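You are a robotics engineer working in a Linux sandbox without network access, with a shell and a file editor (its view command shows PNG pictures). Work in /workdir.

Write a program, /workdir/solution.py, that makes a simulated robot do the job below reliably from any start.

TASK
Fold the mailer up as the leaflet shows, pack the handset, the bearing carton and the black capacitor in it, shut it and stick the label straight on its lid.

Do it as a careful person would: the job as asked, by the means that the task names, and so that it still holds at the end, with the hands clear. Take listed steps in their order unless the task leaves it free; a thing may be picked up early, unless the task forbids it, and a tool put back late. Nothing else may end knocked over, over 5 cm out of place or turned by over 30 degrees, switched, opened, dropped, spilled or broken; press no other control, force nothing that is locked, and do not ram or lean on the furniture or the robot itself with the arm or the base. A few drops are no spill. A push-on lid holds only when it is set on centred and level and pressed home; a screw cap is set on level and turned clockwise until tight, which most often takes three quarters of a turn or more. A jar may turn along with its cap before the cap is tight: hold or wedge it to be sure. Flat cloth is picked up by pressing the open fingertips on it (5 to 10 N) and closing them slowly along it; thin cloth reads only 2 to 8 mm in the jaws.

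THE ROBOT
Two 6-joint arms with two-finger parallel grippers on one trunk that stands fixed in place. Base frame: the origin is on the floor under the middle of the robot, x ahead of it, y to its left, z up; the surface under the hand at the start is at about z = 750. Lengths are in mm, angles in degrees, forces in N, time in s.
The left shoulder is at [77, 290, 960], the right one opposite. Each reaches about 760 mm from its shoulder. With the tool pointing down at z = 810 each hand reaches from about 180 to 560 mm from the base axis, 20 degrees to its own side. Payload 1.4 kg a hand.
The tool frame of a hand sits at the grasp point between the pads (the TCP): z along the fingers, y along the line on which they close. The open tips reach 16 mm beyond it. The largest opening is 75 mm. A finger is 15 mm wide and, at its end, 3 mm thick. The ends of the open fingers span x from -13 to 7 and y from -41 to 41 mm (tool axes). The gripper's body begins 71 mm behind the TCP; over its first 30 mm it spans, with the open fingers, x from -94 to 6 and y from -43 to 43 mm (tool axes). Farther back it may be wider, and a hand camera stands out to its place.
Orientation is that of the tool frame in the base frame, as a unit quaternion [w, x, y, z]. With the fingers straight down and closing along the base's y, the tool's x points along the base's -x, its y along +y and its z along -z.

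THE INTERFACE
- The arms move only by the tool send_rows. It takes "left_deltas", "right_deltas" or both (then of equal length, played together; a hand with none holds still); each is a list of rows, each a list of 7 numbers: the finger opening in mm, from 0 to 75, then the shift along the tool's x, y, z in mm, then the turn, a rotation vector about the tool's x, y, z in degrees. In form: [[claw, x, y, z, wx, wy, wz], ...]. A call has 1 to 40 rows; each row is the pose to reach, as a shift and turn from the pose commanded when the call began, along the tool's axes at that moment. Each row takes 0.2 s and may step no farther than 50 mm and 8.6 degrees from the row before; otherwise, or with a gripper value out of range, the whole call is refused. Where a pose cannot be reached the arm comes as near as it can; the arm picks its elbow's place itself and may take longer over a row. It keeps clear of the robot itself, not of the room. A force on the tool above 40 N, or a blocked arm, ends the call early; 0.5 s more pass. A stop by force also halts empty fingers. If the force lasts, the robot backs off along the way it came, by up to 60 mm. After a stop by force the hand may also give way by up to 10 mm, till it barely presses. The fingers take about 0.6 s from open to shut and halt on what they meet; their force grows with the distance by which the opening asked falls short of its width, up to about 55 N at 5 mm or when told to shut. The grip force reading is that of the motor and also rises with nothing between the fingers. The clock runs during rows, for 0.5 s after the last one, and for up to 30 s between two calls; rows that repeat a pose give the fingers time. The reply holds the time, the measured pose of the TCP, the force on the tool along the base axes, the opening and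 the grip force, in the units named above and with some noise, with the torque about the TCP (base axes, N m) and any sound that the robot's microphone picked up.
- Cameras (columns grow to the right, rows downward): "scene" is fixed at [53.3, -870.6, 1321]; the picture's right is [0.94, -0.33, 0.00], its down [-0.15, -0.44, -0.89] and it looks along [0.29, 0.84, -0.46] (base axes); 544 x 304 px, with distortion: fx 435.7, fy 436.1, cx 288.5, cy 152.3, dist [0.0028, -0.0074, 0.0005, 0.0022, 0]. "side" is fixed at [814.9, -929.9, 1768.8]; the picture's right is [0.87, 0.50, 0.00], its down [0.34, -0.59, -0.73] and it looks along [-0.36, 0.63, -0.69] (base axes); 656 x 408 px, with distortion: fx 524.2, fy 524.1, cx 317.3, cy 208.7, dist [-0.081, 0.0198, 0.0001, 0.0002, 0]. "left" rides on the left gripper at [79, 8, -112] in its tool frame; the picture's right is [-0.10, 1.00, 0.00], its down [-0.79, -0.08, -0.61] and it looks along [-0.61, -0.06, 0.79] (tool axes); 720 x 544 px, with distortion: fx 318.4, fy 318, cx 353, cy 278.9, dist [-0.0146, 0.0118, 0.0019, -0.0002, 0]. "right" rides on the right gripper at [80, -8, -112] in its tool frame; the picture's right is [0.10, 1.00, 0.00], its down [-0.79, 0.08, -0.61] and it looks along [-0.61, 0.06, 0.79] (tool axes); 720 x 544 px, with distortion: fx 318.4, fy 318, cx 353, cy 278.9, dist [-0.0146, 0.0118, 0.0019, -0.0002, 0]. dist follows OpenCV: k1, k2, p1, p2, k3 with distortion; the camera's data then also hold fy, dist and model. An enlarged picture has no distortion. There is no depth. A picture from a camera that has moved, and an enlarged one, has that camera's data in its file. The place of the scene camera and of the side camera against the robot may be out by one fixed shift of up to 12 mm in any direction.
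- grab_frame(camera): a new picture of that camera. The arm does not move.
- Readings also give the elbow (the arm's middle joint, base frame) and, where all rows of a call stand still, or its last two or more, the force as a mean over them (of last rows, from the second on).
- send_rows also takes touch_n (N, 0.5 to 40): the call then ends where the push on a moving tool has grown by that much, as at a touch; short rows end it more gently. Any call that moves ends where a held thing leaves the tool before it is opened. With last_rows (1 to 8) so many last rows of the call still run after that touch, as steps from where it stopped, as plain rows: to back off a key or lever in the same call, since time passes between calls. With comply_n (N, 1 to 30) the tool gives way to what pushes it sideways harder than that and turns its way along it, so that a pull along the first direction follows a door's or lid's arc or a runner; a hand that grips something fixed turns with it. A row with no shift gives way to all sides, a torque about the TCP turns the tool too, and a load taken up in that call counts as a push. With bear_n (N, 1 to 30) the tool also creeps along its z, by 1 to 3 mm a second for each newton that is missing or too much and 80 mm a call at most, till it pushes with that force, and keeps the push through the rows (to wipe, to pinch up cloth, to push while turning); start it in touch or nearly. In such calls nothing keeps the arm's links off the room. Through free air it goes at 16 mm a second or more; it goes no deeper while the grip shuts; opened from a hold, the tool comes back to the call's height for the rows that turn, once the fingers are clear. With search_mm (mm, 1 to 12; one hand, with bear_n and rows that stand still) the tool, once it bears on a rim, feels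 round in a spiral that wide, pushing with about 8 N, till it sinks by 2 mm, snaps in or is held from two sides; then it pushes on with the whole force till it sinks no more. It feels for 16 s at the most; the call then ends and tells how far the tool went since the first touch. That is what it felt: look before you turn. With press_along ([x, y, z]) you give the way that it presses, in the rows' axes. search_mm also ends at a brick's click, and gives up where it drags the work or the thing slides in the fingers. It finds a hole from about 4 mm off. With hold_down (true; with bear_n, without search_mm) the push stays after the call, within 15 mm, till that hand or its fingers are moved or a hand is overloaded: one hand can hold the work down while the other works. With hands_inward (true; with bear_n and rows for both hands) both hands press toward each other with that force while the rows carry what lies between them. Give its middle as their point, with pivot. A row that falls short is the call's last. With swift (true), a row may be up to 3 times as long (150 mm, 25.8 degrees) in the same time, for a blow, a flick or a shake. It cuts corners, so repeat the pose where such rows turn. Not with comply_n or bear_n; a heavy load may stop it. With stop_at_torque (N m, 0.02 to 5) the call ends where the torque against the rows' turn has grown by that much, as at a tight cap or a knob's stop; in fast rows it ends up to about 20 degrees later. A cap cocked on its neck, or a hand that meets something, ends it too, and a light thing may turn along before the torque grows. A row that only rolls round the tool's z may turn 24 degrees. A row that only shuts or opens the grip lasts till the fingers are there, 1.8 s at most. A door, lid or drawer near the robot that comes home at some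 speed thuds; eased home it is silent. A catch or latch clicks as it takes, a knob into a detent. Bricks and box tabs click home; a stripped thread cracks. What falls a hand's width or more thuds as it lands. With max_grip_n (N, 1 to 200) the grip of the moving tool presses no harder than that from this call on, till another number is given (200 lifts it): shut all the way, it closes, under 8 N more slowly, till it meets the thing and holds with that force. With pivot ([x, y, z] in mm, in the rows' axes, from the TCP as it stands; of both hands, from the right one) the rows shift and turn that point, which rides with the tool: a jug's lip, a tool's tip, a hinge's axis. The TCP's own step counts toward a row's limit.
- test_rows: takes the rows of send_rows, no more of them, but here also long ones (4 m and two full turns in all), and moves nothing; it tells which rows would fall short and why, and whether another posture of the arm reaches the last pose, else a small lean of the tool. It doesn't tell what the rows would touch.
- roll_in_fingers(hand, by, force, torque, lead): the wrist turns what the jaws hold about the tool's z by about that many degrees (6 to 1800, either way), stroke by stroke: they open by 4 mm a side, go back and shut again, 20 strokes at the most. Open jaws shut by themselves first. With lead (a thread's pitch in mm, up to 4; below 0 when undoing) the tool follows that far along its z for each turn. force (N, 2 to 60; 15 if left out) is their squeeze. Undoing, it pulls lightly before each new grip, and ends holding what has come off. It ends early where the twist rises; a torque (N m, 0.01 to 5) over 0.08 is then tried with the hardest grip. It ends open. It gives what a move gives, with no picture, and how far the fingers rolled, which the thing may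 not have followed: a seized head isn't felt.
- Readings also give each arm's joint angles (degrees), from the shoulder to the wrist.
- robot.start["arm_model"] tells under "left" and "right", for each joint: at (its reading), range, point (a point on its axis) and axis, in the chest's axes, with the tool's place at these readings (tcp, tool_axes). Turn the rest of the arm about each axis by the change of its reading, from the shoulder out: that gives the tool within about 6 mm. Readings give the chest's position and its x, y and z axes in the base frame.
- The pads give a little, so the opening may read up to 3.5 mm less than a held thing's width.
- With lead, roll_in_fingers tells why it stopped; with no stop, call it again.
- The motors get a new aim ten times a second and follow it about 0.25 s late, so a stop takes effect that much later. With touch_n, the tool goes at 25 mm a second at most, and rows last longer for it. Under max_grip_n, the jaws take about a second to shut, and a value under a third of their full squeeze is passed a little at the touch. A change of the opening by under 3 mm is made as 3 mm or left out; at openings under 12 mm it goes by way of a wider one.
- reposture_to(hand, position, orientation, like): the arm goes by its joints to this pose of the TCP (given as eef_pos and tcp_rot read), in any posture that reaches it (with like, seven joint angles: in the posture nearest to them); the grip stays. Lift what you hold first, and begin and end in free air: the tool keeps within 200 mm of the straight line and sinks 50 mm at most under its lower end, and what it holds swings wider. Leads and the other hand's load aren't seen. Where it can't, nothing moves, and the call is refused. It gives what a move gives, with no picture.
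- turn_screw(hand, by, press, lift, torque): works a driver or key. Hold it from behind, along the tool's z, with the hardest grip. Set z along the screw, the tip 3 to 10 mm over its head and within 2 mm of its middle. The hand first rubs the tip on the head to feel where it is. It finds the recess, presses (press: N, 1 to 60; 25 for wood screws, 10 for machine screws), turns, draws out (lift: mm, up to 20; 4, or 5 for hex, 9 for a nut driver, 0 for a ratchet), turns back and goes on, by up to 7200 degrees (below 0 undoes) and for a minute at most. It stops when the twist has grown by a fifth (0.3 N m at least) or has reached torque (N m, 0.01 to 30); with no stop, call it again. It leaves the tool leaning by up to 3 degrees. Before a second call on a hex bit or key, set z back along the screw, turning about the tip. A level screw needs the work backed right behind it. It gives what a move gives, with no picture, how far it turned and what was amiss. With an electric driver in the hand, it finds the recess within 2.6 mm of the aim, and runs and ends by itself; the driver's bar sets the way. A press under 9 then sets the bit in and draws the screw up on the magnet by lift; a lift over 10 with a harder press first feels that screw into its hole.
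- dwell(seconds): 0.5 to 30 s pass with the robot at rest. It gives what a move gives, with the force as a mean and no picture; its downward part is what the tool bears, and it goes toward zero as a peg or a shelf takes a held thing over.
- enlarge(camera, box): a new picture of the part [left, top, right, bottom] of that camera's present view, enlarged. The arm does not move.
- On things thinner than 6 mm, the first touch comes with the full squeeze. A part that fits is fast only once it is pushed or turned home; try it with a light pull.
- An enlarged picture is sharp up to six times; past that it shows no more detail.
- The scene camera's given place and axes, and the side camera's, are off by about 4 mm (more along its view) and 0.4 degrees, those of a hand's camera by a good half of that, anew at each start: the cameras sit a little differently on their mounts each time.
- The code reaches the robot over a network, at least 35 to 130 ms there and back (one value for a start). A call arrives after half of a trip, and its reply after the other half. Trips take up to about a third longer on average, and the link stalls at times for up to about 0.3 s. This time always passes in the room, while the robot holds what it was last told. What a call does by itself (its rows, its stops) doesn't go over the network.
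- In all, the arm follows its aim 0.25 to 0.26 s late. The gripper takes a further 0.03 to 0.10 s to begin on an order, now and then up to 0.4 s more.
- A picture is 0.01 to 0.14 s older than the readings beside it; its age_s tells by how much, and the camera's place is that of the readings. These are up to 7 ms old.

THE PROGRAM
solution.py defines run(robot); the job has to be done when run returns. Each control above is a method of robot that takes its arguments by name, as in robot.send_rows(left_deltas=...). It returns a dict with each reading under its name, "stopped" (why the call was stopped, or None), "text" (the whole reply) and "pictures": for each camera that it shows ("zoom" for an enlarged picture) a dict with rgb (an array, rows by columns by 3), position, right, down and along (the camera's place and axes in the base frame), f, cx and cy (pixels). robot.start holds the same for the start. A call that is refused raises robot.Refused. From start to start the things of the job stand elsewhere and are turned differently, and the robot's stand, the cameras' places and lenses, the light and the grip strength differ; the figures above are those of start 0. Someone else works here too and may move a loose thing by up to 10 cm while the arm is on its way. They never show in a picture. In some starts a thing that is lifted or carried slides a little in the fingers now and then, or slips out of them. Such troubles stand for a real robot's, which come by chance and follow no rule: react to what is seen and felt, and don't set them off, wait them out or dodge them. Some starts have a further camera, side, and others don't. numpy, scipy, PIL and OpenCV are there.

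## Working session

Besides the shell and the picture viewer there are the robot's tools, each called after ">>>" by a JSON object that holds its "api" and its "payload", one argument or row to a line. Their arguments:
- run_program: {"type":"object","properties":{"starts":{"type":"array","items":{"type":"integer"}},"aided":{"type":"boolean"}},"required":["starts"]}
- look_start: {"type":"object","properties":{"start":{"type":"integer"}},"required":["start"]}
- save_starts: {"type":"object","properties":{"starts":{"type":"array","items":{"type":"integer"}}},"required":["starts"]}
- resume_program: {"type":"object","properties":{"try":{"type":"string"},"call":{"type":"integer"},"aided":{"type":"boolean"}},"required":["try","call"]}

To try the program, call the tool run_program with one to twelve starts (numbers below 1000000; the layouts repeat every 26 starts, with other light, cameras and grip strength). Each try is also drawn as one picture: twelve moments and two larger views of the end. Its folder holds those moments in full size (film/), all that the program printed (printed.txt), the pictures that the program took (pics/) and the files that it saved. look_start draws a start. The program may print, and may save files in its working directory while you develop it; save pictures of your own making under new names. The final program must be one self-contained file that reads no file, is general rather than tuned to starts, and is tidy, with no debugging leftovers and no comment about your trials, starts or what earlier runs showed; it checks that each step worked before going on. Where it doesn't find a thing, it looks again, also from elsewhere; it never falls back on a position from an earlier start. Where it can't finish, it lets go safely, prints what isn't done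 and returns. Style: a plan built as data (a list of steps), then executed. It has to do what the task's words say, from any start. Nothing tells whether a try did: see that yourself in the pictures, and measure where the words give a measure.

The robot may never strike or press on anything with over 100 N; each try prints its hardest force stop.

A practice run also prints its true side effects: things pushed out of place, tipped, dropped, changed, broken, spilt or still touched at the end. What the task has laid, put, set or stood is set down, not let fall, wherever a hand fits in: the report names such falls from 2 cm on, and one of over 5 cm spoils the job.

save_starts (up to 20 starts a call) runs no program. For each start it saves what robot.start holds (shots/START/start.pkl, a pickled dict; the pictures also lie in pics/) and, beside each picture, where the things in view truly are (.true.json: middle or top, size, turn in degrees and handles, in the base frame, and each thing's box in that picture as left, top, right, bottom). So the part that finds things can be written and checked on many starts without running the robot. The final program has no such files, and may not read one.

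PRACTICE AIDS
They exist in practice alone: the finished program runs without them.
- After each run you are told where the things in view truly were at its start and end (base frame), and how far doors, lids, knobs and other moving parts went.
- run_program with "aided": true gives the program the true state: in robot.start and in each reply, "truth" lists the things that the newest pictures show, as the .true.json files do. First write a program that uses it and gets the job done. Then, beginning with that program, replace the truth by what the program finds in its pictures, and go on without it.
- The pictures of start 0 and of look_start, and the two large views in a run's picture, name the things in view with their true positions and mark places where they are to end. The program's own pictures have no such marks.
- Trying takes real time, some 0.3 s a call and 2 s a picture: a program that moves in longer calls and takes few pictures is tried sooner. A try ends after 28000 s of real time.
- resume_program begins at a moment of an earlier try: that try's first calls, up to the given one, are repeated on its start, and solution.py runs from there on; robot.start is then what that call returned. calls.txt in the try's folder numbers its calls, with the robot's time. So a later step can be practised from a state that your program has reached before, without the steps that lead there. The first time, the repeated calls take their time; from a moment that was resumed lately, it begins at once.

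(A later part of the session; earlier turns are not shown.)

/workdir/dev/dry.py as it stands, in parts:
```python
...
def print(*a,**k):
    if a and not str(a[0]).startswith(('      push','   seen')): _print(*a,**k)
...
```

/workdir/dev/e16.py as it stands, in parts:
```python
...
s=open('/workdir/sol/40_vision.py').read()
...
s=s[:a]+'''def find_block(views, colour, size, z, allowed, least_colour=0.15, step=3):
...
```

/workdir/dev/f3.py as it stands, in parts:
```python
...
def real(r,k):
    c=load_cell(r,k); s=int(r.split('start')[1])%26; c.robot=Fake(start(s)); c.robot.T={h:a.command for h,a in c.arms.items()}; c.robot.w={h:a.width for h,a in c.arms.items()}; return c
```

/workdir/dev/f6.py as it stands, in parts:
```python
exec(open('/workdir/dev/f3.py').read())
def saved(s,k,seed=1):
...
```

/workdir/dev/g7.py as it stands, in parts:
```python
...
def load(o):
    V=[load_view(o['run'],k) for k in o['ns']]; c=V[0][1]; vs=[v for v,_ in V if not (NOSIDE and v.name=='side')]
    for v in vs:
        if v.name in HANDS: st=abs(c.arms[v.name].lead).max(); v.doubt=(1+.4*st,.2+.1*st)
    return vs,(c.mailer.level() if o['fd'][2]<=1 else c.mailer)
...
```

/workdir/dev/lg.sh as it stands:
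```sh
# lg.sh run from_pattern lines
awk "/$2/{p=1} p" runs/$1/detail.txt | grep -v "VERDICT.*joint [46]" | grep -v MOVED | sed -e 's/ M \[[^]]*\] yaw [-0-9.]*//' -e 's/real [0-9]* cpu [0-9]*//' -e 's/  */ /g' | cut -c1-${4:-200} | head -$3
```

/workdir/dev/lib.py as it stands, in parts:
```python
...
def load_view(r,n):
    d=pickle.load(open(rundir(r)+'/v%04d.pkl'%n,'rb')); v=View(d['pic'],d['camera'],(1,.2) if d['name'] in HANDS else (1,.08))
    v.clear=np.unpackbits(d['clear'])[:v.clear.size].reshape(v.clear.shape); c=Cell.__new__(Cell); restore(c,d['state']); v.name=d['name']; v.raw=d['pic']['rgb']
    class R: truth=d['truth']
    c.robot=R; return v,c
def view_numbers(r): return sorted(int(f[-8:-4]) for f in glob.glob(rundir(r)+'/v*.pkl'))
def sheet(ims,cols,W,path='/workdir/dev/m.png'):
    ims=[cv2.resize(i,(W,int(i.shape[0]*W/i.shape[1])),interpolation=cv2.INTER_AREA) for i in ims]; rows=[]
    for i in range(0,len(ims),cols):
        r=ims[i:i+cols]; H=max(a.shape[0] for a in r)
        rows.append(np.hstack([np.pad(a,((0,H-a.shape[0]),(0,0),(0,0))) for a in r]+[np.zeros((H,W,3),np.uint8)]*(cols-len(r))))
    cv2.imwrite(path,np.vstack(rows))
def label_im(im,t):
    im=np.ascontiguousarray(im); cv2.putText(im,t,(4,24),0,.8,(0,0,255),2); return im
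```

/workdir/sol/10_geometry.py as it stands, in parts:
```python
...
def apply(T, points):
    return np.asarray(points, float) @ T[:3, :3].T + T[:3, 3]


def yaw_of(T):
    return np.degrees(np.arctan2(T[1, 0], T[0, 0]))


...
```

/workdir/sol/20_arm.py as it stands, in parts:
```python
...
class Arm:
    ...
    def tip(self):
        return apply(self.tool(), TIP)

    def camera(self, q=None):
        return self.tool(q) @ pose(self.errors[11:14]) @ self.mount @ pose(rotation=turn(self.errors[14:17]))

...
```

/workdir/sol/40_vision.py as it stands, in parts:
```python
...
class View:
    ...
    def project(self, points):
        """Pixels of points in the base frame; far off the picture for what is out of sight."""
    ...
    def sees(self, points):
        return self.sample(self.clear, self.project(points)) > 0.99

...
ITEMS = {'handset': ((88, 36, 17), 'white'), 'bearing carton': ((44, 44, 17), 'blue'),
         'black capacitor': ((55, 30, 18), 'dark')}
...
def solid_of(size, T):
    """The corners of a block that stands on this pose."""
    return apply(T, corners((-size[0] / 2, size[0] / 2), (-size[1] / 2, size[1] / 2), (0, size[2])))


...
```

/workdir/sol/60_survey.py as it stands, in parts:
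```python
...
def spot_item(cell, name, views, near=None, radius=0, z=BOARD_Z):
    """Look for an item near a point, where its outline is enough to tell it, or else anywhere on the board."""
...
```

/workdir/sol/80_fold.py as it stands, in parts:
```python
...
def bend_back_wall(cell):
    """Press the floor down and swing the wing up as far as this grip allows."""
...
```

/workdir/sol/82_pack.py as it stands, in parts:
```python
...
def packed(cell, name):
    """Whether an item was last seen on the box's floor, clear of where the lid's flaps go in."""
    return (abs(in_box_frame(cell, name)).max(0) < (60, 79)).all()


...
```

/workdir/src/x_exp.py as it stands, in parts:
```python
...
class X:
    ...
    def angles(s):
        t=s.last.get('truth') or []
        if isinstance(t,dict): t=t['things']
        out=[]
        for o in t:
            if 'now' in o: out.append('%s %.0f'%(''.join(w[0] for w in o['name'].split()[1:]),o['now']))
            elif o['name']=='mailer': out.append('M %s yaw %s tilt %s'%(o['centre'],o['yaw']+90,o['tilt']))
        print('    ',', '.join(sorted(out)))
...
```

```bash
cd /workdir; for s in 0 5 10 21; do echo "#### $s"; bash dev/lg.sh 081_start$s "== 14 " 30 210 | awk '/== 20 /{exit} {print}'; done; echo; tail -5 runs/081_start7/detail.txt | cut -c1-250; tail -5 runs/081_start7/printed.txt; ls runs/081_start7 | head -20
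```

```text
#### 0
== 14 hold_box right (call 250)
 [265 t278 ] (true [437. -37.8 763. ] 4 tilt 0) front 85/90 back 86/83 lid 6/4
== 15 shift_box right work_place (call 265)
 [279 t289 ] (true [429.1 -30.8 763. ] -0 tilt 0) front 88/89 back 83/83 lid 5/4
== 16 square_back_wall left (call 279)
== 17 fold_back_ear left (call 279)
 [301 t306 pushed] (true [429.1 -30.8 763. ] -0 tilt 0) front 88/89 back 83/75 lid 5/? LBE 149/144
 [301 ] l tip(m) [36.2 59.1 15.5] miss [-0.9 -0.5 -0.8] F [-0.8 1. 0.3] w 0.0
 [310 t316 swept] (true [429.1 -30.8 763. ] -0 tilt 0) front 89/89 back 64/65 lid 5/? LBE 85/?
 [310 t316 ] (true [429.1 -30.8 763. ] -0 tilt 0) front 89/89 back 64/65 lid 5/? LBE 85/?
== 18 fold_front_ear left (call 310)
FAILED Trouble('the back wall has sunk') ['fold_front_ear:2076', 'fold_over:1646']
 [310 ] l tip(m) [-18.2 117.4 166.8] miss [-0.6 0.2 2.6] F [ 4. -1. 1.3] w 0.0
 [310 ] r tip(m) [-56.8 -34.2 31.5] miss [-1.2 1.3 4.9] F [-1.4 -2.6 14.9] w 1.5
 [314 t316 fail] (true [429.1 -30.8 763. ] -0 tilt 0) front 89/89 back 64/65 lid 5/? LBE 85/?
Trying to fold the left ears in and roll the left wall over them: the back wall has sunk
 [334 t326 recovered] (true [429.1 -30.8 763. ] -0 tilt 0) front 89/82 back 64/? lid 5/? LFE -3/-1 LBE 85/84 LT 5/-0 LI -6/0
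== 14 hold_box right (call 334)
 [351 t338 ] (true [430.1 -30.8 763. ] -0 tilt 0) front 90/89 back 64/67 lid 5/? LFE -3/-1 LBE 85/? LT 5/? LI -6/?
== 15 shift_box right work_place (call 351)
== 16 square_back_wall left (call 351)
 [360 t347 squared] (true [430.1 -29.8 766. ] -0 tilt 3) front 90/92 back 95/92 lid 5/8 LFE -3/? LBE 85/83 LT 5/? LI -6/? LW 2/6
 [360 ] l tip(m) [ 45.2 99.8 123.1] miss [0.8 0.4 0.8] F [3.2 1. 0.3] w 0.0
 [368 t353 ] (true [430.1 -29.8 763. ] -0 tilt 0) front 90/89 back 87/87 lid 5/4 LFE -3/? LBE 85/? LT 5/? LI -6/?
== 17 fold_back_ear left (call 368)
== 18 fold_front_ear left (call 368)
 [390 t371 pushed] (true [431.1 -29.8 763. ] -0 tilt 0) front 90/89 back 87/87 lid 5/? LFE 149/150 LBE 85/83 LT 5/-0 LI -6/0
 [390 ] l tip(m) [-32.2 55.6 15.5] miss [ 0.6 -0.3 1.7] F [ 2.6 0.5 -0.6] w 0.0
 [399 t380 swept] (true [431.1 -29.8 763. ] -0 tilt 0) front 89/89 back 87/87 lid 5/4 LFE 88/87 LBE 85/? LT 5/? LI -6/?
 [399 t380 ] (true [431.1 -29.8 763. ] -0 tilt 0) front 89/89 back 87/87 lid 5/4 LFE 88/87 LBE 85/? LT 5/? LI -6/?
#### 5
== 14 hold_box right (call 252)
 [269 t299 ] (true [437.2 -55.5 763. ] 7 tilt 0) front 86/90 back 85/83 lid 8/5
== 15 shift_box right work_place (call 269)
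 [283 t312 ] (true [424.3 -35.5 763. ] -0 tilt 0) front 90/90 back 83/83 lid 7/5
== 16 square_back_wall left (call 283)
== 17 fold_back_ear left (call 283)
 [305 t331 pushed] (true [424.3 -34.5 763. ] -0 tilt 0) front 90/90 back 83/75 lid 7/? LBE 149/143
 [305 ] l tip(m) [34.1 58.8 14.4] miss [ 1.1 -0.2 0.3] F [-3.2 1.2 0.5] w 0.0
 [314 t341 swept] (true [424.3 -34.5 763. ] -0 tilt 0) front 90/90 back 60/61 lid 7/? LBE 84/?
 [314 t341 ] (true [424.3 -34.5 763. ] -0 tilt 0) front 90/90 back 60/61 lid 7/? LBE 84/?
== 18 fold_front_ear left (call 314)
FAILED Trouble('the back wall has sunk') ['fold_front_ear:2076', 'fold_over:1646']
 [314 ] l tip(m) [-20.5 115.8 167.8] miss [1.3 1.1 1.7] F [ 0.6 -0.2 -1.1] w 0.0
 [314 ] r tip(m) [-56.5 -31.3 32.1] miss [3.5 0.3 4.4] F [-1.3 -1.6 17.2] w 1.5
 [318 t341 fail] (true [424.3 -34.5 763. ] -0 tilt 0) front 90/90 back 60/61 lid 7/? LBE 84/?
Trying to fold the left ears in and roll the left wall over them: the back wall has sunk
 [338 t353 recovered] (true [424.3 -34.5 763. ] -0 tilt 0) front 90/84 back 60/? lid 7/? LFE -4/-1 LBE 84/83
== 14 hold_box right (call 338)
 [353 t366 ] (true [423.3 -34.5 763. ] -0 tilt 0) front 90/89 back 60/63 lid 7/? LFE -4/-1 LBE 84/?
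== 15 shift_box right work_place (call 353)
== 16 square_back_wall left (call 353)
 [362 t376 squared] (true [423.3 -34.5 765. ] -0 tilt 3) front 90/92 back 95/92 lid 7/10 LFE -4/? LBE 84/83 LW 2/6
 [362 ] l tip(m) [ 43.5 99.6 122.4] miss [1. 0.6 1.4] F [ 3.2 0.7 -0.3] w 0.0
 [370 t383 ] (true [423.3 -33.5 763. ] -0 tilt 0) front 90/89 back 86/86 lid 6/6 LFE -4/? LBE 84/?
== 17 fold_back_ear left (call 370)
== 18 fold_front_ear left (call 370)
 [392 t404 pushed] (true [423.3 -33.5 763. ] -0 tilt 0) front 90/89 back 86/86 lid 6/? LFE 149/150 LBE 84/83
 [392 ] l tip(m) [-32.4 56.7 14.9] miss [ 1. -1.3 2.1] F [ 2.9 0.2 -0.6] w 0.0
 [401 t414 swept] (true [423.3 -33.5 763. ] -0 tilt 0) front 89/89 back 86/86 lid 6/6 LFE 88/87 LBE 84/?
 [401 t414 ] (true [423.3 -33.5 763. ] -0 tilt 0) front 89/89 back 86/86 lid 6/6 LFE 88/87 LBE 84/?
#### 10
== 14 hold_box right (call 336)
 [351 t338 ] (true [436.8 -34.2 763. ] 3 tilt 0) front 85/90 back 85/82 lid 5/2 LW 3/2
== 15 shift_box right work_place (call 351)
 [365 t349 ] (true [425.7 -25.3 763. ] 0 tilt 0) front 86/89 back 81/82 lid 4/2 LW 3/2
== 16 square_back_wall left (call 365)
 [374 t357 squared] (true [425.7 -25.3 763. ] 0 tilt 0) front 86/89 back 95/98 lid 4/2 LW 3/2
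 [374 ] l tip(m) [ 43.7 99.3 120.2] miss [3. 1.1 3.7] F [ 3.2 1.4 -0.7] w 0.0
 [382 t362 ] (true [425.7 -25.3 763. ] 0 tilt 0) front 86/89 back 85/85 lid 3/2 LW 3/2
== 17 fold_back_ear left (call 382)
 [404 t378 pushed] (true [426.7 -25.3 763. ] 0 tilt 0) front 86/89 back 85/75 lid 3/? LBE 149/140 LW 3/2
 [404 ] l tip(m) [35.3 59.5 13.5] miss [-0.8 -0.8 0.2] F [-1.6 1.3 -0.1] w 0.0
 [413 t388 swept] (true [426.7 -25.3 763. ] 0 tilt 0) front 86/89 back 62/62 lid 3/? LBE 83/? LW 3/2
 [413 t388 ] (true [426.7 -25.3 763. ] 0 tilt 0) front 86/89 back 62/62 lid 3/? LBE 83/? LW 3/2
== 18 fold_front_ear left (call 413)
FAILED Trouble('the back wall has sunk') ['fold_front_ear:2076', 'fold_over:1646']
 [413 ] l tip(m) [-20.1 119.3 166.4] miss [-0.5 -0.1 2.1] F [ 4.8 -0.9 0.4] w 0.0
 [413 ] r tip(m) [-60. -31.8 32.1] miss [ 0.7 -1.5 3.6] F [-0.2 -2.1 15.2] w 1.5
 [417 t388 fail] (true [426.7 -25.3 763. ] 0 tilt 0) front 86/89 back 62/62 lid 3/? LBE 83/? LW 3/2
Trying to fold the left ears in and roll the left wall over them: the back wall has sunk
 [437 t399 recovered] (true [426.7 -25.3 763. ] 0 tilt 0) front 86/83 back 61/? lid 3/? LBE 82/81 LT -3/0 LW 3/2
== 14 hold_box right (call 437)
 [454 t411 ] (true [427.7 -25.3 763. ] 0 tilt 0) front 87/89 back 61/63 lid 3/? LBE 82/? LT -3/? LW 3/2
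== 15 shift_box right work_place (call 454)
== 16 square_back_wall left (call 454)
 [463 t420 squared] (true [427.7 -25.3 766. ] 0 tilt 3) front 87/92 back 95/92 lid 3/6 LBE 82/80 LT -3/? LW 3/7
 [463 ] l tip(m) [ 46.5 100.5 122.4] miss [ 0.8 -0.1 1.5] F [3.1 1.4 0.7] w 0.0
 [471 t426 ] (true [427.7 -25.3 763. ] 0 tilt 0) front 87/89 back 86/86 lid 3/3 LBE 82/? LT -3/?
== 17 fold_back_ear left (call 471)
== 18 fold_front_ear left (call 471)
 [493 t444 pushed] (true [427.7 -24.3 763. ] 0 tilt 0) front 87/89 back 86/86 lid 3/? LFE 149/155 LBE 82/80 LT -3/0
#### 21
== 14 hold_box right (call 256)
 [271 t260 ] (true [433.3 4.2 763. ] 18 tilt 0) front 86/90 back 84/81 lid 5/? LW -9/-10
== 15 shift_box right work_place (call 271)
 [285 t272 ] (true [424.3 1.2 763. ] 12 tilt 0) front 89/90 back 80/81 lid 5/3 LW -9/-10
== 16 square_back_wall left (call 285)
 [294 t279 squared] (true [424.3 1.2 763. ] 12 tilt 0) front 89/90 back 95/99 lid 5/3 LW -9/-10
 [294 ] l tip(m) [ 47.3 98.6 121.4] miss [4.2 0.7 3.4] F [ 2.2 0.8 -0.2] w 0.0
 [302 t284 ] (true [424.3 1.2 763. ] 12 tilt 0) front 89/90 back 84/84 lid 5/3 LW -10/-10
== 17 fold_back_ear left (call 302)
 [324 t300 pushed] (true [424.3 2.2 763. ] 12 tilt 0) front 89/90 back 84/74 lid 5/? LBE 149/144 LW -10/-10
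 [324 ] l tip(m) [36.8 58.6 15.6] miss [-1.7 -0.3 -1.3] F [-2.4 1.4 2.8] w 0.0
 [333 t310 swept] (true [424.3 2.2 763. ] 12 tilt 0) front 89/90 back 67/68 lid 5/? LBE 85/? LW -10/-10
 [333 t310 ] (true [424.3 2.2 763. ] 12 tilt 0) front 89/90 back 67/68 lid 5/? LBE 85/? LW -10/-10
== 18 fold_front_ear left (call 333)
 [357 t328 pushed] (true [424.3 2.2 763. ] 12 tilt 0) front 89/89 back 67/68 lid 5/? LFE 149/153 LBE 85/83 LW -10/?
 [357 ] l tip(m) [-32.9 55.4 15.8] miss [1.2 0.2 1.4] F [0.8 0.6 1.3] w 0.0
 [366 t337 swept] (true [424.3 2.2 763. ] 12 tilt 0) front 89/89 back 67/68 lid 5/? LFE 89/89 LBE 85/83 LW -10/?
 [366 t337 ] (true [424.3 2.2 763. ] 12 tilt 0) front 89/89 back 67/68 lid 5/? LFE 89/89 LBE 85/83 LW -10/?
== 19 square_back_wall left (call 366)
 [375 t348 squared] (true [424.3 2.2 765. ] 12 tilt 2) front 89/91 back 95/92 lid 5/6 LFE 89/? LBE 85/83 LW -10/-1
 [375 ] l tip(m) [ 54. 96.7 123.6] miss [2.6 1.3 2.1] F [ 2.4 0.9 -0.9] w 0.0
 [383 t354 ] (true [424.3 2.2 763. ] 12 tilt 0) front 89/89 back 85/85 lid 4/4 LFE 89/89 LBE 85/? LW -8/-8

   [183 t186 real 67 cpu 6] M [ 345.8 -116.   790.4] yaw -14.6 (true [ 344.6 -120.8  793. ] -13 tilt 26) front 39/37 LW 27/24
== 9 carry_blank  (call 183)
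   MOVED 187 mailer [ 357. -123.  793.] -> [436. -38. 794.] yaw -88.0 tilt 26
   [192 t194 real 19 cpu 1] M [422.5 -35.9 794.1] yaw -0.0 (true [423.5 -35.7 793. ] 2 tilt 26) front 38/? back -5/1 lid 7/2 LW 27/23 RO 0/3
== 10 bend_back_wall  (call 192)
calls.txt
ck00.pkl
ck01.pkl
ck02.pkl
ck03.pkl
ck04.pkl
ck05.pkl
ck06.pkl
ck07.pkl
ck08.pkl
ck09.pkl
ck10.pkl
detail.txt
film
film.png
log.pkl
pics
printed.txt
solution.py
v0007.pkl
```

```bash
cd /workdir && tail -4 runs/081_start7/calls.txt; cat runs/081_start7/printed.txt | head; ls -la --time-style=full-iso runs/081_start7 | tail -8; ls -la --time-style=full-iso runs/081_start7/ck10.pkl runs/081_start7/detail.txt; cat dev/f3.py | head -30; free -m
```

```text
189 194.4 s send_rows
190 194.4 s grab_frame
191 194.5 s enlarge
192 194.6 s enlarge
-rw-r--r--   1 agent agent  529526 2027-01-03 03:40:56.811203600 +0000 v0147.pkl
-rw-r--r--   1 agent agent  852226 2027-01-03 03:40:57.570977004 +0000 v0148.pkl
-rw-r--r--   1 agent agent 1231735 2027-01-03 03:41:03.071055408 +0000 v0155.pkl
-rw-r--r--   1 agent agent  529527 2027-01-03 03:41:03.849465804 +0000 v0156.pkl
-rw-r--r--   1 agent agent  852227 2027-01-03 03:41:04.612076336 +0000 v0157.pkl
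-rw-r--r--   1 agent agent 1231718 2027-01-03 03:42:51.302430321 +0000 v0190.pkl
-rw-r--r--   1 agent agent  529510 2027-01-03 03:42:51.992844164 +0000 v0191.pkl
-rw-r--r--   1 agent agent  852210 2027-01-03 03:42:52.855669982 +0000 v0192.pkl
-rw-r--r-- 1 agent agent 1304098 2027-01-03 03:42:53.512080929 +0000 runs/081_start7/ck10.pkl
-rw-r--r-- 1 agent agent    2372 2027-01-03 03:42:53.512080929 +0000 runs/081_start7/detail.txt
exec(open('/workdir/dev/dry.py').read().split("if __name__")[0])
def real(r,k):
    c=load_cell(r,k); s=int(r.split('start')[1])%26; c.robot=Fake(start(s)); c.robot.T={h:a.command for h,a in c.arms.items()}; c.robot.w={h:a.width for h,a in c.arms.items()}; return c
               total        used        free      shared  buff/cache   available
Mem:            3984         334        3707          13         133        3650
Swap:              0           0           0
```

```bash
cd /workdir && cat dev/g2.py; python3 dev/g2.py 2>&1 | grep 081 | cut -c1-250
```

```text
import glob,re,os
for d in sorted(glob.glob('/workdir/runs/0[5-9]*')):
    f=d+'/detail.txt' if os.path.exists(d+'/detail.txt') else d+'/printed.txt'
    if not os.path.exists(f): continue
    L=open(f).read().splitlines(); side='L'; out=[]; n=0
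    for i,l in enumerate(L):
        if 'roll_side' in l and l.startswith('=='): side='L' if 'left' in l else 'R'; out.append('\n  '+side); n=0
        if 'SOUND' in l and 'click' in l: out.append('CLICK%d'%l.count('click'))
        m=re.search(r't\d+ (squeezed|slid)\]',l)
        if m and n<4:
            n+=1; g=lambda k:(re.search(' '+k+r' \S+/(\S+)',l) or [0,'-'])[1]; t=L[i+1]
            mm=re.search(r'miss \[(.*?)\].* w (\S+)',t)
            out.append('| %s b%s T%s I%s m(%s) w%s'%(m[1][:2],g('back'),g(side+'T'),g(side+'I'),' '.join('%.0f'%float(x) for x in mm[1].split()),mm[2]))
    if any('|' in o for o in out): print(os.path.basename(d),' '.join(out))
081_start0 
081_start1 
081_start10 
081_start11 
081_start12 
081_start13 
081_start19 
081_start21 
081_start22 
081_start5 
081_start9 
```

```bash
cd /workdir && cat > dev/h1.py <<'EOF'
exec(open('/workdir/dev/f3.py').read())
import resource
rss=lambda:resource.getrusage(resource.RUSAGE_SELF).ru_maxrss//1024
print('base',rss())
c=real('081_start7',10); t=time.time()
try: bend_back_wall(c)
except Exception as e: print(repr(e))
print(time.time()-t,rss())
EOF
OMP_NUM_THREADS=1 python3 dev/h1.py | tail -3; dmesg 2>/dev/null | tail -3; cat /sys/fs/cgroup/memory.events 2>/dev/null; python3 dev/g2.py | awk '/^081/{p=1} p' | cut -c1-250
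```

```text
base 95
7.108901500701904 1200
081_start0 
  L | sq b84 T74 I106 m(2 -1 4) w5.9 | sl b84 T87 I94 m(1 -1 7) w6.3 | sq b? T86 I94 m(1 0 -2) w6.3 CLICK2 | sl b87 T88 I92 m(-1 -1 8) w6.3 
  R | sq b? T77 I103 m(2 -0 3) w5.9 CLICK2 | sl b? T88 I92 m(2 1 -7) w5.9
081_start1 
  L | sq b85 T76 I104 m(2 -2 2) w5.9 CLICK2 | sl b87 T88 I92 m(0 -0 5) w6.3 
  R | sq b? T77 I103 m(1 -1 2) w5.9 CLICK2 | sl b? T88 I92 m(1 -1 7) w6.3
081_start10 
  L | sq b82 T68 I112 m(2 -0 4) w6.1 | sl b82 T69 I111 m(1 -0 8) w6.1 | sq b83 T65 I115 m(0 0 -2) w6.1 | sl b83 T69 I111 m(-2 -1 8) w6.1
081_start11 
  L | sq b85 T74 I106 m(3 -0 2) w6.0 CLICK2 | sl b87 T88 I92 m(1 -0 4) w6.4 
  R | sq b? T74 I107 m(1 -0 2) w6.0 CLICK2 | sl b? T88 I93 m(1 -0 7) w6.4
081_start12 
  L | sq b84 T74 I107 m(2 -1 2) w6.1 CLICK2 | sl b87 T88 I92 m(1 -0 8) w6.4 
  R | sq b? T79 I101 m(2 1 3) w6.4 CLICK2 | sl b? T88 I92 m(2 -1 6) w6.4
081_start13 
  L | sq b84 T72 I108 m(1 -1 2) w6.0 | sl b84 T87 I94 m(-0 -0 7) w6.3 | sq b84 T86 I94 m(-1 0 -1) w6.5 CLICK2 | sl b87 T88 I92 m(-2 -1 8) w6.3 
  R | sq b? T77 I103 m(2 -0 2) w6.1 CLICK2 | sl b? T88 I92 m(0 -0 7) w6.3
081_start19 
  L | sq b83 T70 I110 m(3 -1 5) w5.9 | sl b83 T72 I108 m(3 1 8) w6.3 | sq b83 T68 I112 m(0 -0 -2) w6.1 | sl b83 T72 I108 m(-0 1 10) w6.1
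081_start21 
  L | sq b84 T76 I104 m(2 0 3) w6.0 | sl b84 T86 I94 m(1 -0 7) w6.2 | sq b84 T85 I95 m(1 1 -3) w6.5 CLICK2 | sl b87 T88 I93 m(0 -2 7) w6.2 
  R | sq b? T76 I104 m(0 -0 2) w6.0 CLICK2 | sl b? T88 I92 m(1 -0 -8) w6.0
081_start22 
  L | sq b82 T67 I113 m(2 -0 4) w6.0 | sl b82 T69 I111 m(1 0 8) w6.2 | sq b83 T65 I115 m(2 0 -1) w6.0 | sl b83 T71 I109 m(-1 0 6) w6.2
081_start5 
  L | sq b84 T78 I102 m(2 0 4) w6.0 CLICK2 | sl b87 T88 I92 m(1 1 8) w6.3 
  R | sq b? T77 I103 m(2 -1 1) w6.3 CLICK2 | sl b? T88 I92 m(0 -1 3) w6.3
081_start9 
  L | sq b84 T74 I107 m(3 0 2) w6.2 CLICK2 | sl b87 T88 I92 m(2 1 2) w6.2 
  R | sq b? T72 I108 m(2 1 2) w6.0 CLICK2 | sl b? T88 I92 m(2 -0 3) w6.4
```

```bash
cd /workdir && cat > dev/h2.py <<'EOF'
import glob,re,sys
for d in sorted(glob.glob('/workdir/runs/%s_*'%sys.argv[1])):
    out=[]
    for l in open(d+'/detail.txt'):
        if l.startswith('== 21 ') or l.startswith('== 29 '): out.append('\n      ')
        if l.startswith('== 29 '): break
        m=re.match(r'\s+\[\d+ t\d+ (over|squared|pushed|swept|tilt|upright|squeezed|real)',l)
        if l.startswith('== '): step=l.split()[2]; continue
        if not m or (m[1]=='real' and step not in('square_back_wall','raise_back_wall')) or (m[1] in('pushed','swept') and step!='fold_back_ear'): continue
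        g=lambda k:(re.search(' '+k+r' \S+/(\S+)',l) or [0,'-'])[1]
        out.append('%s:%s%s'%(m[1][:3],g('back'),'/'+g('lid') if m[1]=='over' else ''.join('/'+g(k) for k in('LBE','RBE') if g(k) not in '-?')))
    print(d[-7:],' '.join(out))
EOF
python3 dev/h2.py 081; cat dev/tt.py
```

```text
_start0 ove:?/16 rea:? pus:75/144 swe:65 squ:92/83 rea:87 til:85 til:84 upr:?/90 squ:84/90 squ:?/90 
       pus:88/152 swe:88/90 til:88/90 upr:? squ:?/90 
      
_start1 ove:?/16 rea:? pus:74/146 swe:62 squ:92/85 rea:87 til:85 til:85 upr:?/90 squ:85/90 
       pus:88/143 swe:88/90 til:88/90 upr:? squ:?/90 
      
start10 ove:?/14 rea:? squ:98 rea:85 pus:75/140 swe:62 squ:92/80 rea:86 til:84 upr:?/91 squ:82/90 squ:83/90 squ:83/90 squ:83/90
start11 ove:?/16 rea:? pus:72/146 swe:63 squ:92/85 rea:87 til:85 til:85 upr:?/90 squ:85/90 
       pus:88/154 swe:88/90 til:88/90 upr:?/90 squ:?/90 
      
start12 ove:?/16 rea:? pus:73/144 swe:61/83 squ:92/83 rea:86 til:84 til:84 upr:?/90 squ:84/90 
       pus:88/148 swe:88/90 til:88/90 upr:? squ:?/90 
      
start13 ove:?/15 rea:? pus:75/144 swe:64 squ:92/83 rea:86 til:84 til:84 upr:?/90 squ:84/90 squ:84/90 
       pus:88/144 swe:88/90 til:88/90 upr:? squ:?/90 
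      
start19 ove:?/15 rea:? squ:98 rea:85 pus:75/141 swe:61 squ:92/82 rea:86 til:84 til:83 upr:?/90 squ:83/90 squ:83/90 squ:83/90 squ:83/90
start21 ove:?/15 rea:? squ:99 rea:84 pus:74/144 swe:68 squ:92/83 rea:85 til:82/83 upr:?/90 squ:84/90 squ:84/90 
       pus:88/146 swe:88/90 til:88/90 upr:? squ:?/90 
      
start22 ove:?/15 rea:? pus:74/140 swe:61/80 squ:92/80 rea:86 til:84 til:84 upr:?/91 squ:82/90 squ:83/90 squ:83/90 squ:83/90
_start5 ove:?/17 rea:? pus:75/143 swe:61 squ:92/83 rea:86 til:84 til:84 upr:?/90 squ:84/90 
       pus:88/143 swe:88/90 til:88/90 upr:? squ:?/90 
      
_start7 
_start9 ove:?/14 rea:? pus:75/146 swe:64/84 squ:92/84 rea:86 til:84 upr:?/90 squ:84/90 
       pus:88/152 swe:88/90 til:88/90 upr:? squ:?/90 
      
# tt.py run first last : true angles at each picture
exec(open('/workdir/dev/lib.py').read())
r,a,b=sys.argv[1],int(sys.argv[2]),int(sys.argv[3]); last=None
class X: pass
cur={}
for n in view_numbers(r):
    if a<=n<=b:
        d=pickle.load(open(rundir(r)+'/v%04d.pkl'%n,'rb')); c=X(); c.robot=X(); c.robot.truth=d['truth']; fl,ang=true_state(c); cur.update(ang)
        s=' '.join('%s %.0f'%(short(k),v) for k,v in sorted(cur.items()) if abs(v)>2.5)+(' | %s %.0f'%(fl[0],fl[1]) if fl else '')
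        if s!=last: print(n,d['name'],s)
        last=s
```

```bash
cd /workdir && bash dev/lg.sh 081_start12 "== 33 " 14 200; echo; bash dev/lg.sh 081_start21 "== 39 " 8 200; echo; bash dev/lg.sh 081_start9 "== 36 " 22 200; echo; bash dev/lg.sh 081_start11 "== 33 " 22 200
cat > dev/h3.py <<'EOF'
# h3.py run first last name : item as found in each left view
exec(open('/workdir/dev/lib.py').read())
r,a,b,name=sys.argv[1],int(sys.argv[2]),int(sys.argv[3]),sys.argv[4]; ims=[]
for n in view_numbers(r):
    if a<=n<=b:
        v,c=load_view(r,n)
        if v.name!='left': continue
        t=[t for t in c.robot.truth if t['name']==name]; old=c.items[name]; ok=spot_item(c,name,[v],old[:2,3],15); T=c.items[name]
        print(n,'tipz %.0f'%c.arms['left'].tip()[2],'old',old[:2,3],'%.0f'%yaw_of(old),ok,T[:2,3],'%.0f'%yaw_of(T),'true',t and (apply(c.to_world,t[0]['centre'])[:2],t[0]['yaw']))
        im=v.raw[:,:,::-1].copy(); cv2.polylines(im,[cv2.convexHull(v.project(solid_of(ITEMS[name][0],T)).astype(np.int32))],True,(0,0,255)); ims.append(label_im(im,str(n)))
sheet(ims[:6],3,460)
EOF
```

```text
== 33 put_in bearing carton (call 787)
FAILED Trouble('the bearing carton does not stay where it is seen') ['put_in:2367', 'transfer:2268', 'home_in:2261']
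 [825 ] l tip(m) [-214.7 206.5 155.5] miss [-0.1 -1.3 2.1] F [ 0. 0.4 -0.3] w 69.4
 [825 ] r tip(m) [-101.1 -350.4 187.4] miss [-0.3 0.3 0.7] F [1.3 0.1 1.2] w 30.4
 [829 t724 fail] (true [426.9 -48.4 763. ] 0 tilt 0) front 90/90 back 89/? lid 4/? LFE 86/90 LBE 85/90 LO 91/90 LT 90/87 LI 81/92 RFE 88/? RBE 86/? RO 92/? RT 90/88 RI 88/?
Trying to pack the bearing carton: the bearing carton does not stay where it is seen
 [845 t731 recovered] (true [426.9 -48.4 763. ] 0 tilt 0) front 90/? back 89/? lid 4/4 LFE 86/90 LBE 85/? LO 91/? LT 90/87 LI 81/? RFE 88/90 RBE 86/? RO 92/90 RT 90/88 RI 88/92
== 32 park right (call 845)
== 33 put_in bearing carton (call 847)
FAILED Trouble('the bearing carton does not stay where it is seen') ['put_in:2367', 'transfer:2268', 'home_in:2261']
 [888 ] l tip(m) [-197.6 199.5 160.7] miss [ 0.2 -0.4 0.4] F [-0.2 1.9 0.3] w 69.4
 [888 ] r tip(m) [-101.9 -351.7 187.2] miss [0.3 0.1 0.3] F [ 1.6 -0.3 0.5] w 30.4
 [892 t778 fail] (true [426.9 -48.4 763. ] 0 tilt 0) front 90/90 back 89/? lid 4/? LFE 86/90 LBE 85/90 LO 91/90 LT 90/87 LI 81/92 RFE 88/? RBE 86/? RO 92/? RT 90/? RI 88/?
Trying to pack the bearing carton: the bearing carton does not stay where it is seen

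== 39 put_in handset (call 768)
FAILED Trouble('the handset does not stay where it is seen') ['put_in:2367', 'transfer:2268', 'home_in:2261']
 [794 ] l tip(m) [ 76.5 338.1 40.7] miss [-0. 0.7 -0.8] F [-0.5 0.1 0.8] w 62.0
 [794 ] r tip(m) [ -94.9 -400.4 187.4] miss [2.5 0.2 0.1] F [ 0.9 -0.1 0.1] w 30.0
 [798 t716 fail] (true [421.3 1.2 763. ] 0 tilt 0) front 90/? back 89/89 lid 3/3 LFE 89/90 LBE 85/90 LO 91/90 LT 90/87 LI 87/93 LW -8/-8 RFE 88/? RBE 85/? RO 91/? RT 90/? RI 95/?
Trying to pack the handset: the handset does not stay where it is seen
 [818 t730 recovered] (true [421.3 1.2 763. ] 0 tilt 0) front 90/? back 89/? lid 3/? LFE 89/90 LBE 85/90 LO 91/90 LT 90/87 LI 87/93 LW -8/-8 RFE 88/? RBE 85/? RO 91/90 RT 90/88 RI 95/?
== 38 park right (call 818)

== 36 put_in black capacitor (call 701)
 [722 t645 gripped] (true [420.9 0.8 763. ] -1 tilt 0) front 89/? back 89/? lid 3/? LFE 89/90 LBE 84/90 LO 89/90 LT 90/87 LI 80/92 RFE 87/90 RBE 88/? RO 91/? RT 90/88 RI 95/?
 [722 ] l tip(m) [ 43.1 390.1 6.8] miss [0.9 0.3 1.5] F [-1.9 -1.2 0.2] w 29.6
 [740 t659 set down] (true [420.9 0.8 763. ] -1 tilt 0) front 89/90 back 89/89 lid 3/? LFE 89/90 LBE 84/90 LO 89/90 LT 90/87 LI 80/92 RFE 87/90 RBE 88/? RO 91/90 RT 90/? RI 95/92
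 [740 ] l tip(m) [-3.7 16.3 8.5] miss [-0.3 0.7 -1.6] F [ 1.4 -1.2 0.5] w 29.6
FAILED Trouble('the black capacitor is not in the box') ['put_in:2368', 'look_into_box:2357']
 [751 ] l tip(m) [-72.4 4.1 147.7] miss [ 0.9 -0.9 4. ] F [ 0.5 -2.9 0. ] w 74.8
 [751 ] r tip(m) [ -95.1 -400.5 187.4] miss [ 2.7 -1.1 -0.3] F [ 0.8 -0.4 1. ] w 30.4
 [755 t670 fail] (true [420.9 0.8 763. ] -1 tilt 0) front 89/90 back 89/? lid 3/2 LFE 89/90 LBE 84/? LO 89/? LT 90/87 LI 80/92 RFE 87/90 RBE 88/? RO 91/? RT 90/88 RI 95/92
Trying to pack the black capacitor: the black capacitor is not in the box
 [771 t677 recovered] (true [420.9 0.8 763. ] -1 tilt 0) front 89/? back 89/? lid 3/2 LFE 89/90 LBE 84/? LO 89/? LT 90/87 LI 80/? RFE 87/90 RBE 88/? RO 91/90 RT 90/88 RI 95/92
== 35 park right (call 771)
== 36 put_in black capacitor (call 773)
== 37 slide_over black capacitor (call 773)
 seen [12.7 48.8 -0.6]
 [786 t696 ] (true [420.9 1.8 763. ] -1 tilt 0) front 89/90 back 89/89 lid 3/2 LFE 89/90 LBE 84/90 LO 89/90 LT 90/87 LI 80/92 RFE 87/? RBE 88/? RO 91/? RT 90/? RI 95/?
== 38 park right (call 786)
== 39 put_in handset (call 788)
 [809 t714 gripped] (true [420.9 1.8 763. ] -1 tilt 0) front 89/? back 89/89 lid 3/2 LFE 89/90 LBE 84/90 LO 89/90 LT 90/87 LI 80/92 RFE 87/? RBE 88/? RO 91/? RT 90/? RI 95/?
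 [809 ] l tip(m) [143.8 307.8 8.4] miss [-0.9 0.7 0.9] F [-1.2 -0.5 0.1] w 35.6
 [827 t729 set down] (true [420.9 1.8 763. ] -1 tilt 0) front 89/90 back 89/89 lid 3/?
 [827 ] l tip(m) [ 3.3 1.5 10.1] miss [-2.4 3.6 -3.2] F [ 0. -1.1 0.1] w 35.6

== 33 put_in bearing carton (call 693)
 VERDICT 699 left hand would fall short: row 5, 6, 7, 8, 9, 10, 11, 12, 13, 14 (row 5: the arm would meet the robot's body; short by 5.0 mm and 10.0 degrees; another posture of the arm reaches the las
FAILED Trouble('the left hand has no room for its work') ['put_in:2367', 'transfer:2268', 'home_in:2256', 'plan_transfer:2227', 'choose:999']
 [705 ] l tip(m) [-182.9 394.2 40.9] miss [ 1.3 -0.2 -1.1] F [-0.1 0.6 2.1] w 69.6
 [705 ] r tip(m) [ -97.3 -403.6 185.1] miss [2.2 0.8 0.3] F [1.6 0.1 0.6] w 30.4
 [709 t676 fail] (true [423.7 2. 763. ] -0 tilt 0) front 91/? back 88/? lid 6/? LFE 88/90 LBE 86/? LO 91/90 LT 90/88 LI 86/92 RFE 88/90 RBE 89/? RO 91/? RT 90/88 RI 95/?
Trying to pack the bearing carton: the left hand has no room for its work
 [729 t690 recovered] (true [423.7 2. 763. ] -0 tilt 0) front 91/? back 88/? lid 6/4 LFE 88/? LBE 86/? LO 91/90 LT 90/88 LI 86/? RFE 88/90 RBE 89/? RO 91/90 RT 90/88 RI 95/92
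== 32 park right (call 729)
== 33 put_in bearing carton (call 731)
 [752 t713 gripped] (true [423.7 2. 763. ] -0 tilt 0) front 91/? back 88/? lid 6/? LFE 88/90 LBE 86/? LO 91/90 LT 90/88 LI 86/92 RFE 88/90 RBE 89/? RO 91/? RT 90/88 RI 95/?
 [752 ] l tip(m) [-173.9 392.4 5.4] miss [-1.2 -0.3 -0.4] F [-0.9 -0.9 1.8] w 43.6
 [765 t722 set down] (true [423.7 2. 763. ] -0 tilt 0) front 91/90 back 88/89 lid 6/? LFE 88/90 LBE 86/90 LO 91/90 LT 90/88 LI 86/92 RFE 88/? RBE 89/? RO 91/? RT 90/? RI 95/?
 [765 ] l tip(m) [-57.7 292.7 5.1] miss [-1.2 0.7 -2.6] F [-0.9 1.3 3.9] w 43.6
 [802 t760 gripped] (true [423.7 2. 763. ] -0 tilt 0) front 91/90 back 88/89 lid 6/? LFE 88/90 LBE 86/90 LO 91/90 LT 90/88 LI 86/92 RFE 88/? RBE 89/? RO 91/? RT 90/? RI 95/?
 [802 ] l tip(m) [-55.8 295.6 9. ] miss [-2.6 0.3 -0.3] F [-0.7 0.4 1.4] w 43.6
 [820 t773 set down] (true [423.7 2. 763. ] -0 tilt 0) front 91/90 back 88/89 lid 6/? LFE 88/90 LBE 86/? LO 91/? LT 90/? LI 86/92 RFE 88/90 RBE 89/90 RO 91/90 RT 90/88 RI 95/92
 [820 ] l tip(m) [ 1. -14.8 10.4] miss [-0.6 0.9 -3.5] F [-0.1 0.4 0.5] w 43.6
 seen [ -0.5 -16.8 0.8]
 [827 t782 ] (true [423.7 2. 763. ] -0 tilt 0) front 91/90 back 88/? lid 6/4 LFE 88/90 LBE 86/? LO 91/? LT 90/88 LI 86/? RFE 88/90 RBE 89/? RO 91/90 RT 90/88 RI 95/92
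== 34 slide_over bearing carton (call 827)
 seen [ 4.1 -43.4 0.7]
```

```bash
cd /workdir && python3 dev/h3.py 081_start21 768 794 handset; cp dev/m.png dev/m1.png; python3 dev/h3.py 081_start9 741 751 "black capacitor"; cp dev/m.png dev/m2.png; python3 dev/h3.py 081_start12 787 825 "bearing carton"; python3 -c "
import cv2,numpy as np
a=[cv2.imread('/workdir/dev/%s.png'%n) for n in ('m1','m2','m')]
cv2.imwrite('/workdir/dev/m.png',np.vstack([a[0][:347],a[1][:347],a[2][:347]]))"
```

```text
773 tipz 858 old [499.3 332.8] 86 False [499.3 332.8] 86 true (array([497. , 332.3]), -6.0)
776 tipz 918 old [499.3 332.8] 86 True [500.8 331.5] 84 true (array([497. , 332.3]), -6.0)
779 tipz 856 old [500.8 331.5] 84 True [499.  336.9] 84 true (array([497. , 332.3]), -6.0)
782 tipz 804 old [499.  336.9] 84 True [498.1 325.7] 84 true (array([497. , 332.3]), -6.0)
785 tipz 854 old [498.1 325.7] 84 True [497.8 322.7] 84 true (array([497. , 332.3]), -6.0)
788 tipz 803 old [497.8 322.7] 84 True [500.4 339. ] 84 true (array([497. , 332.3]), -6.0)
791 tipz 854 old [500.4 339. ] 84 True [499.2 339. ] -95 true (array([497. , 332.3]), -6.0)
794 tipz 804 old [499.2 339. ] -95 True [498. 325.] 85 true (array([497. , 332.3]), -6.0)
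747 tipz 877 old [417.9  18.7] -0 False [417.9  18.7] -0 true (array([421.9,  17.8]), 0.0)
748 tipz 877 old [417.9  18.7] -0 False [417.9  18.7] -0 true (array([421.9,  17.8]), 0.0)
751 tipz 911 old [417.9  18.7] -0 True [426.4  15.8] 0 true (array([421.9,  17.8]), 0.0)
792 tipz 858 old [252.5 171.7] 91 False [252.5 171.7] 91 true (array([250.9, 170.8]), 90.0)
795 tipz 926 old [252.5 171.7] 91 True [251.8 173. ] -1 true (array([250.9, 170.8]), 90.0)
798 tipz 857 old [251.8 173. ] -1 False [251.8 173. ] -1 true (array([250.9, 170.8]), 90.0)
801 tipz 926 old [251.8 173. ] -1 True [251.8 172.8] 0 true (array([250.9, 170.8]), 90.0)
804 tipz 856 old [251.8 172.8] 0 False [251.8 172.8] 0 true (array([250.9, 170.8]), 90.0)
807 tipz 926 old [251.8 172.8] 0 True [252.1 173.3] 89 true (array([250.9, 170.8]), 90.0)
810 tipz 857 old [252.1 173.3] 89 True [253.6 172.8] 91 true (array([250.9, 170.8]), 90.0)
813 tipz 802 old [253.6 172.8] 91 False [253.6 172.8] 91 true (array([250.9, 170.8]), 90.0)
816 tipz 925 old [253.6 172.8] 91 True [251.8 173.2] 90 true (array([250.9, 170.8]), 90.0)
819 tipz 857 old [251.8 173.2] 90 True [255.  171.6] 9 true (array([250.9, 170.8]), 90.0)
822 tipz 803 old [255.  171.6] 9 False [255.  171.6] 9 true (array([250.9, 170.8]), 90.0)
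825 tipz 921 old [255.  171.6] 9 True [251.5 171.8] 3 true (array([250.9, 170.8]), 90.0)
```

View /workdir/dev/m.png

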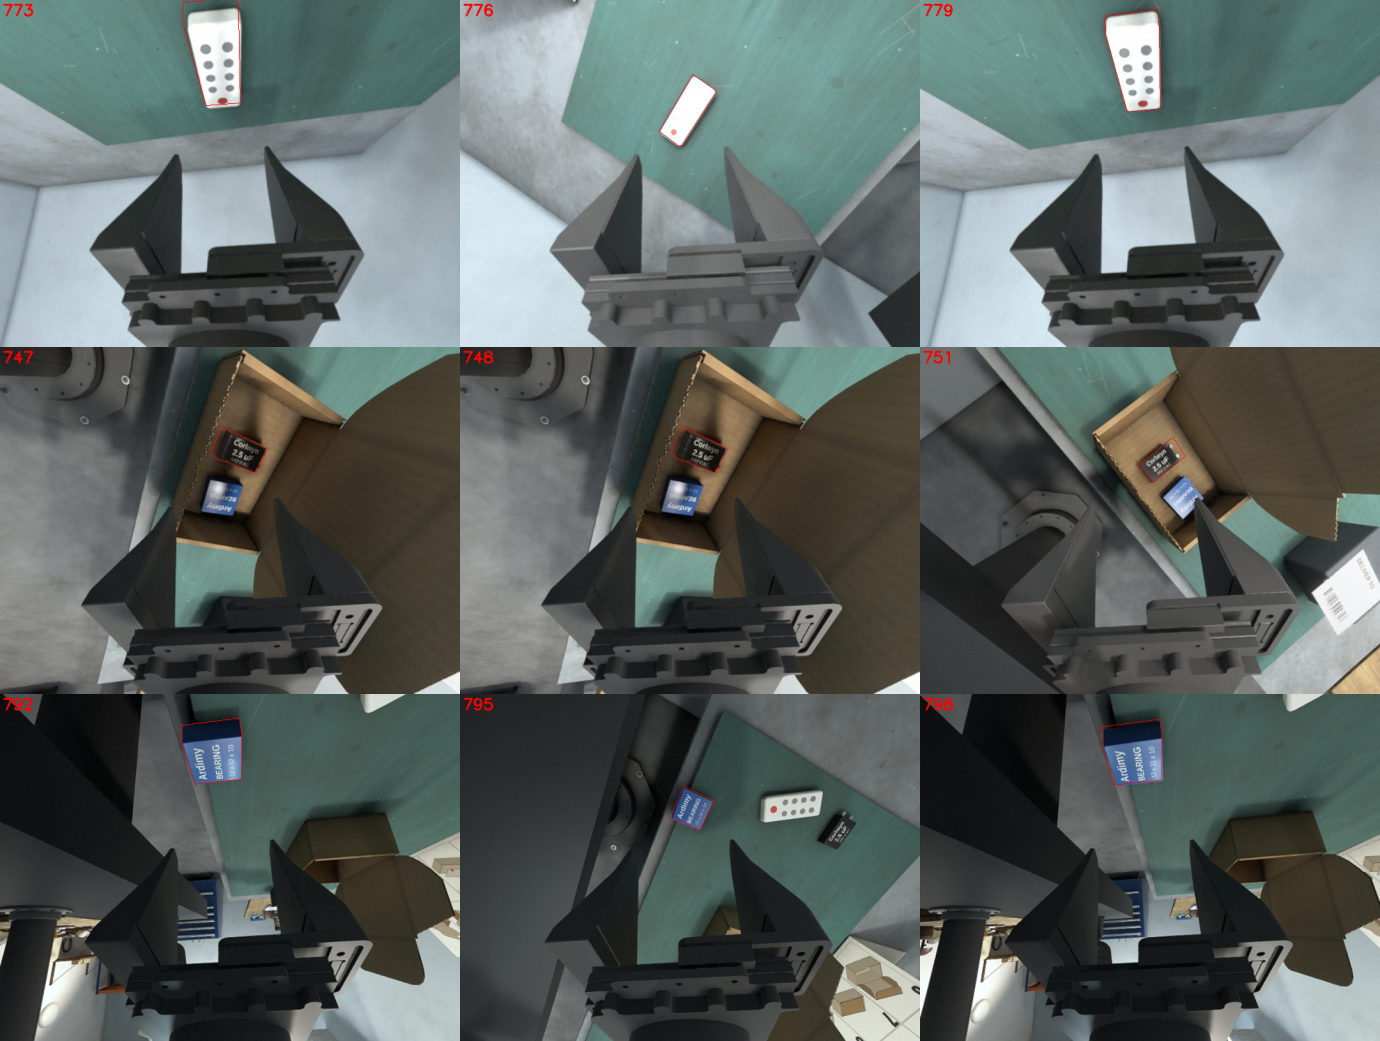

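```bash
cd /workdir && cat dev/f5.py; cat sol/10_geometry.py | sed -n 1,155p | grep -n "def climb" -A22; cat > dev/h4.py <<'EOF'
# collect item looks -> dev/items.pkl
exec(open('/workdir/dev/lib.py').read())
out=[]
for d in sorted(glob.glob('/workdir/runs/07[4-9]_start*')+glob.glob('/workdir/runs/08[0-9]_start*')):
    r=d.split('/')[-1]; f=d+'/detail.txt'
    if not os.path.exists(f): f=d+'/printed.txt'
    marks=[(int(m[3]),m[1],m[2]) for l in open(f) for m in [re.match(r'== \d+ (\w+) ?(.*?) ?\(call (\d+)',l)] if m]
    for n in view_numbers(r):
        st=[m for m in marks if m[0]<n]
        if not st or st[-1][1] not in('put_in','slide_over','clear_space'): continue
        p=pickle.load(open(d+'/v%04d.pkl'%n,'rb'))
        if p['name']!='left' or 'to_world' not in p['state'] or not p['truth']: continue
        v,c=load_view(r,n); a=c.arms['left']
        if a.opening<40: continue
        for t in p['truth']:
            if t['name'] in ITEMS and t['tilt']<3:
                P=apply(c.to_world,t['centre']); name=t['name']; old=c.items[name]
                if np.linalg.norm(old[:2,3]-P[:2])<14 and v.sees(P[None])[0] and (np.linalg.norm(a.tip()[:2]-P[:2])<30 or (st[-1][2]==name and np.linalg.norm(v.camera[:3,3]-P)<340)):
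                    if P[2]<776: out.append(dict(run=r,n=n,name=name,pos=P,yaw=t['yaw']+yaw_of(c.to_world),inbox=bool(packed(c,name) and c.mailer.angles['front']>60),h=a.tip()[2]-762))
pickle.dump(out,open('/workdir/dev/items.pkl','wb')); import collections; print(len(out),collections.Counter((o['name'],o['inbox'],o['h']<60) for o in out))
EOF
python3 dev/h4.py
```

```text
# regression: item finding on the survey views of earlier runs
exec(open('/workdir/dev/lib.py').read())
_fb=find_block; LAST=[0]
def find_block(*a):
    r=_fb(*a); LAST[0]=r; return r
for d in sorted(glob.glob('/workdir/runs/%s_start*'%sys.argv[1])):
    r=os.path.basename(d)
    if not os.path.exists(d+'/ck02.pkl'): continue
    n0=pickle.load(open(d+'/ck02.pkl','rb'))['n']; n1=pickle.load(open(d+'/ck03.pkl','rb'))['n'] if os.path.exists(d+'/ck03.pkl') else 70
    V=[load_view(r,n) for n in view_numbers(r) if n0<n<=n1]; c=V[-1][1]; T=things(int(r.split('start')[1])%26); W=c.to_world
    c.edge=c.edge or 242; out=[]; t=time.time(); c.items={}
    L=[v for v,_ in V if v.name=='left'][:5]
    for vs in ([L[:1],L[:2]] if len(L)<3 else [L[:1],L[:2],L[:3]]):
      for n,(size,col) in ITEMS.items():
        spot_item(c,n,vs); P,m=LAST[0]; true=apply(W,T[n]['centre'])
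        seen=sum(int(v.sees(true[None])[0]) for v in vs)
        out.append('%s(%d) -'%(n[:1],seen) if P is None else '%s(%d) %.2f %.0f %.0f'%(n[:2],seen,m,np.linalg.norm(P[:2,3]-true[:2]),wrap(yaw_of(P)-T[n]['yaw'],90)))
      out.append('|')
    R=[v for v,_ in V if v.name=='right']
    if R:
        spot_label(c,R); P,m=LAST[0]; out.append('label %.2f %.0f %.0f'%(m,np.linalg.norm(P[:2,3]-apply(W,T['label']['centre'])[:2]),wrap(yaw_of(P),90)))
    print(r,*out,'%.0fs'%(time.time()-t),flush=True)
141:def climb(score, start, steps, halvings):
142-    """Pattern search for the highest score."""
143-    best, steps = np.array(start, float), np.array(steps, float)
144-    top = score(best)
145-    for _ in range(halvings):
146-        for _ in range(8):
147-            before = top
148-            for step in np.vstack([np.diag(steps), -np.diag(steps)]):
149-                value = score(best + step)
150-                if value > top:
151-                    best, top = best + step, value
152-            if top == before:
153-                break
154-        steps = steps / 2
155-    return best, top
270 Counter({('bearing carton', False, np.False_): 66, ('handset', False, np.False_): 64, ('black capacitor', False, np.False_): 35, ('handset', False, np.True_): 24, ('bearing carton', True, np.False_): 22, ('black capacitor', True, np.False_): 22, ('bearing carton', False, np.True_): 18, ('black capacitor', False, np.True_): 12, ('handset', True, np.False_): 7})
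```

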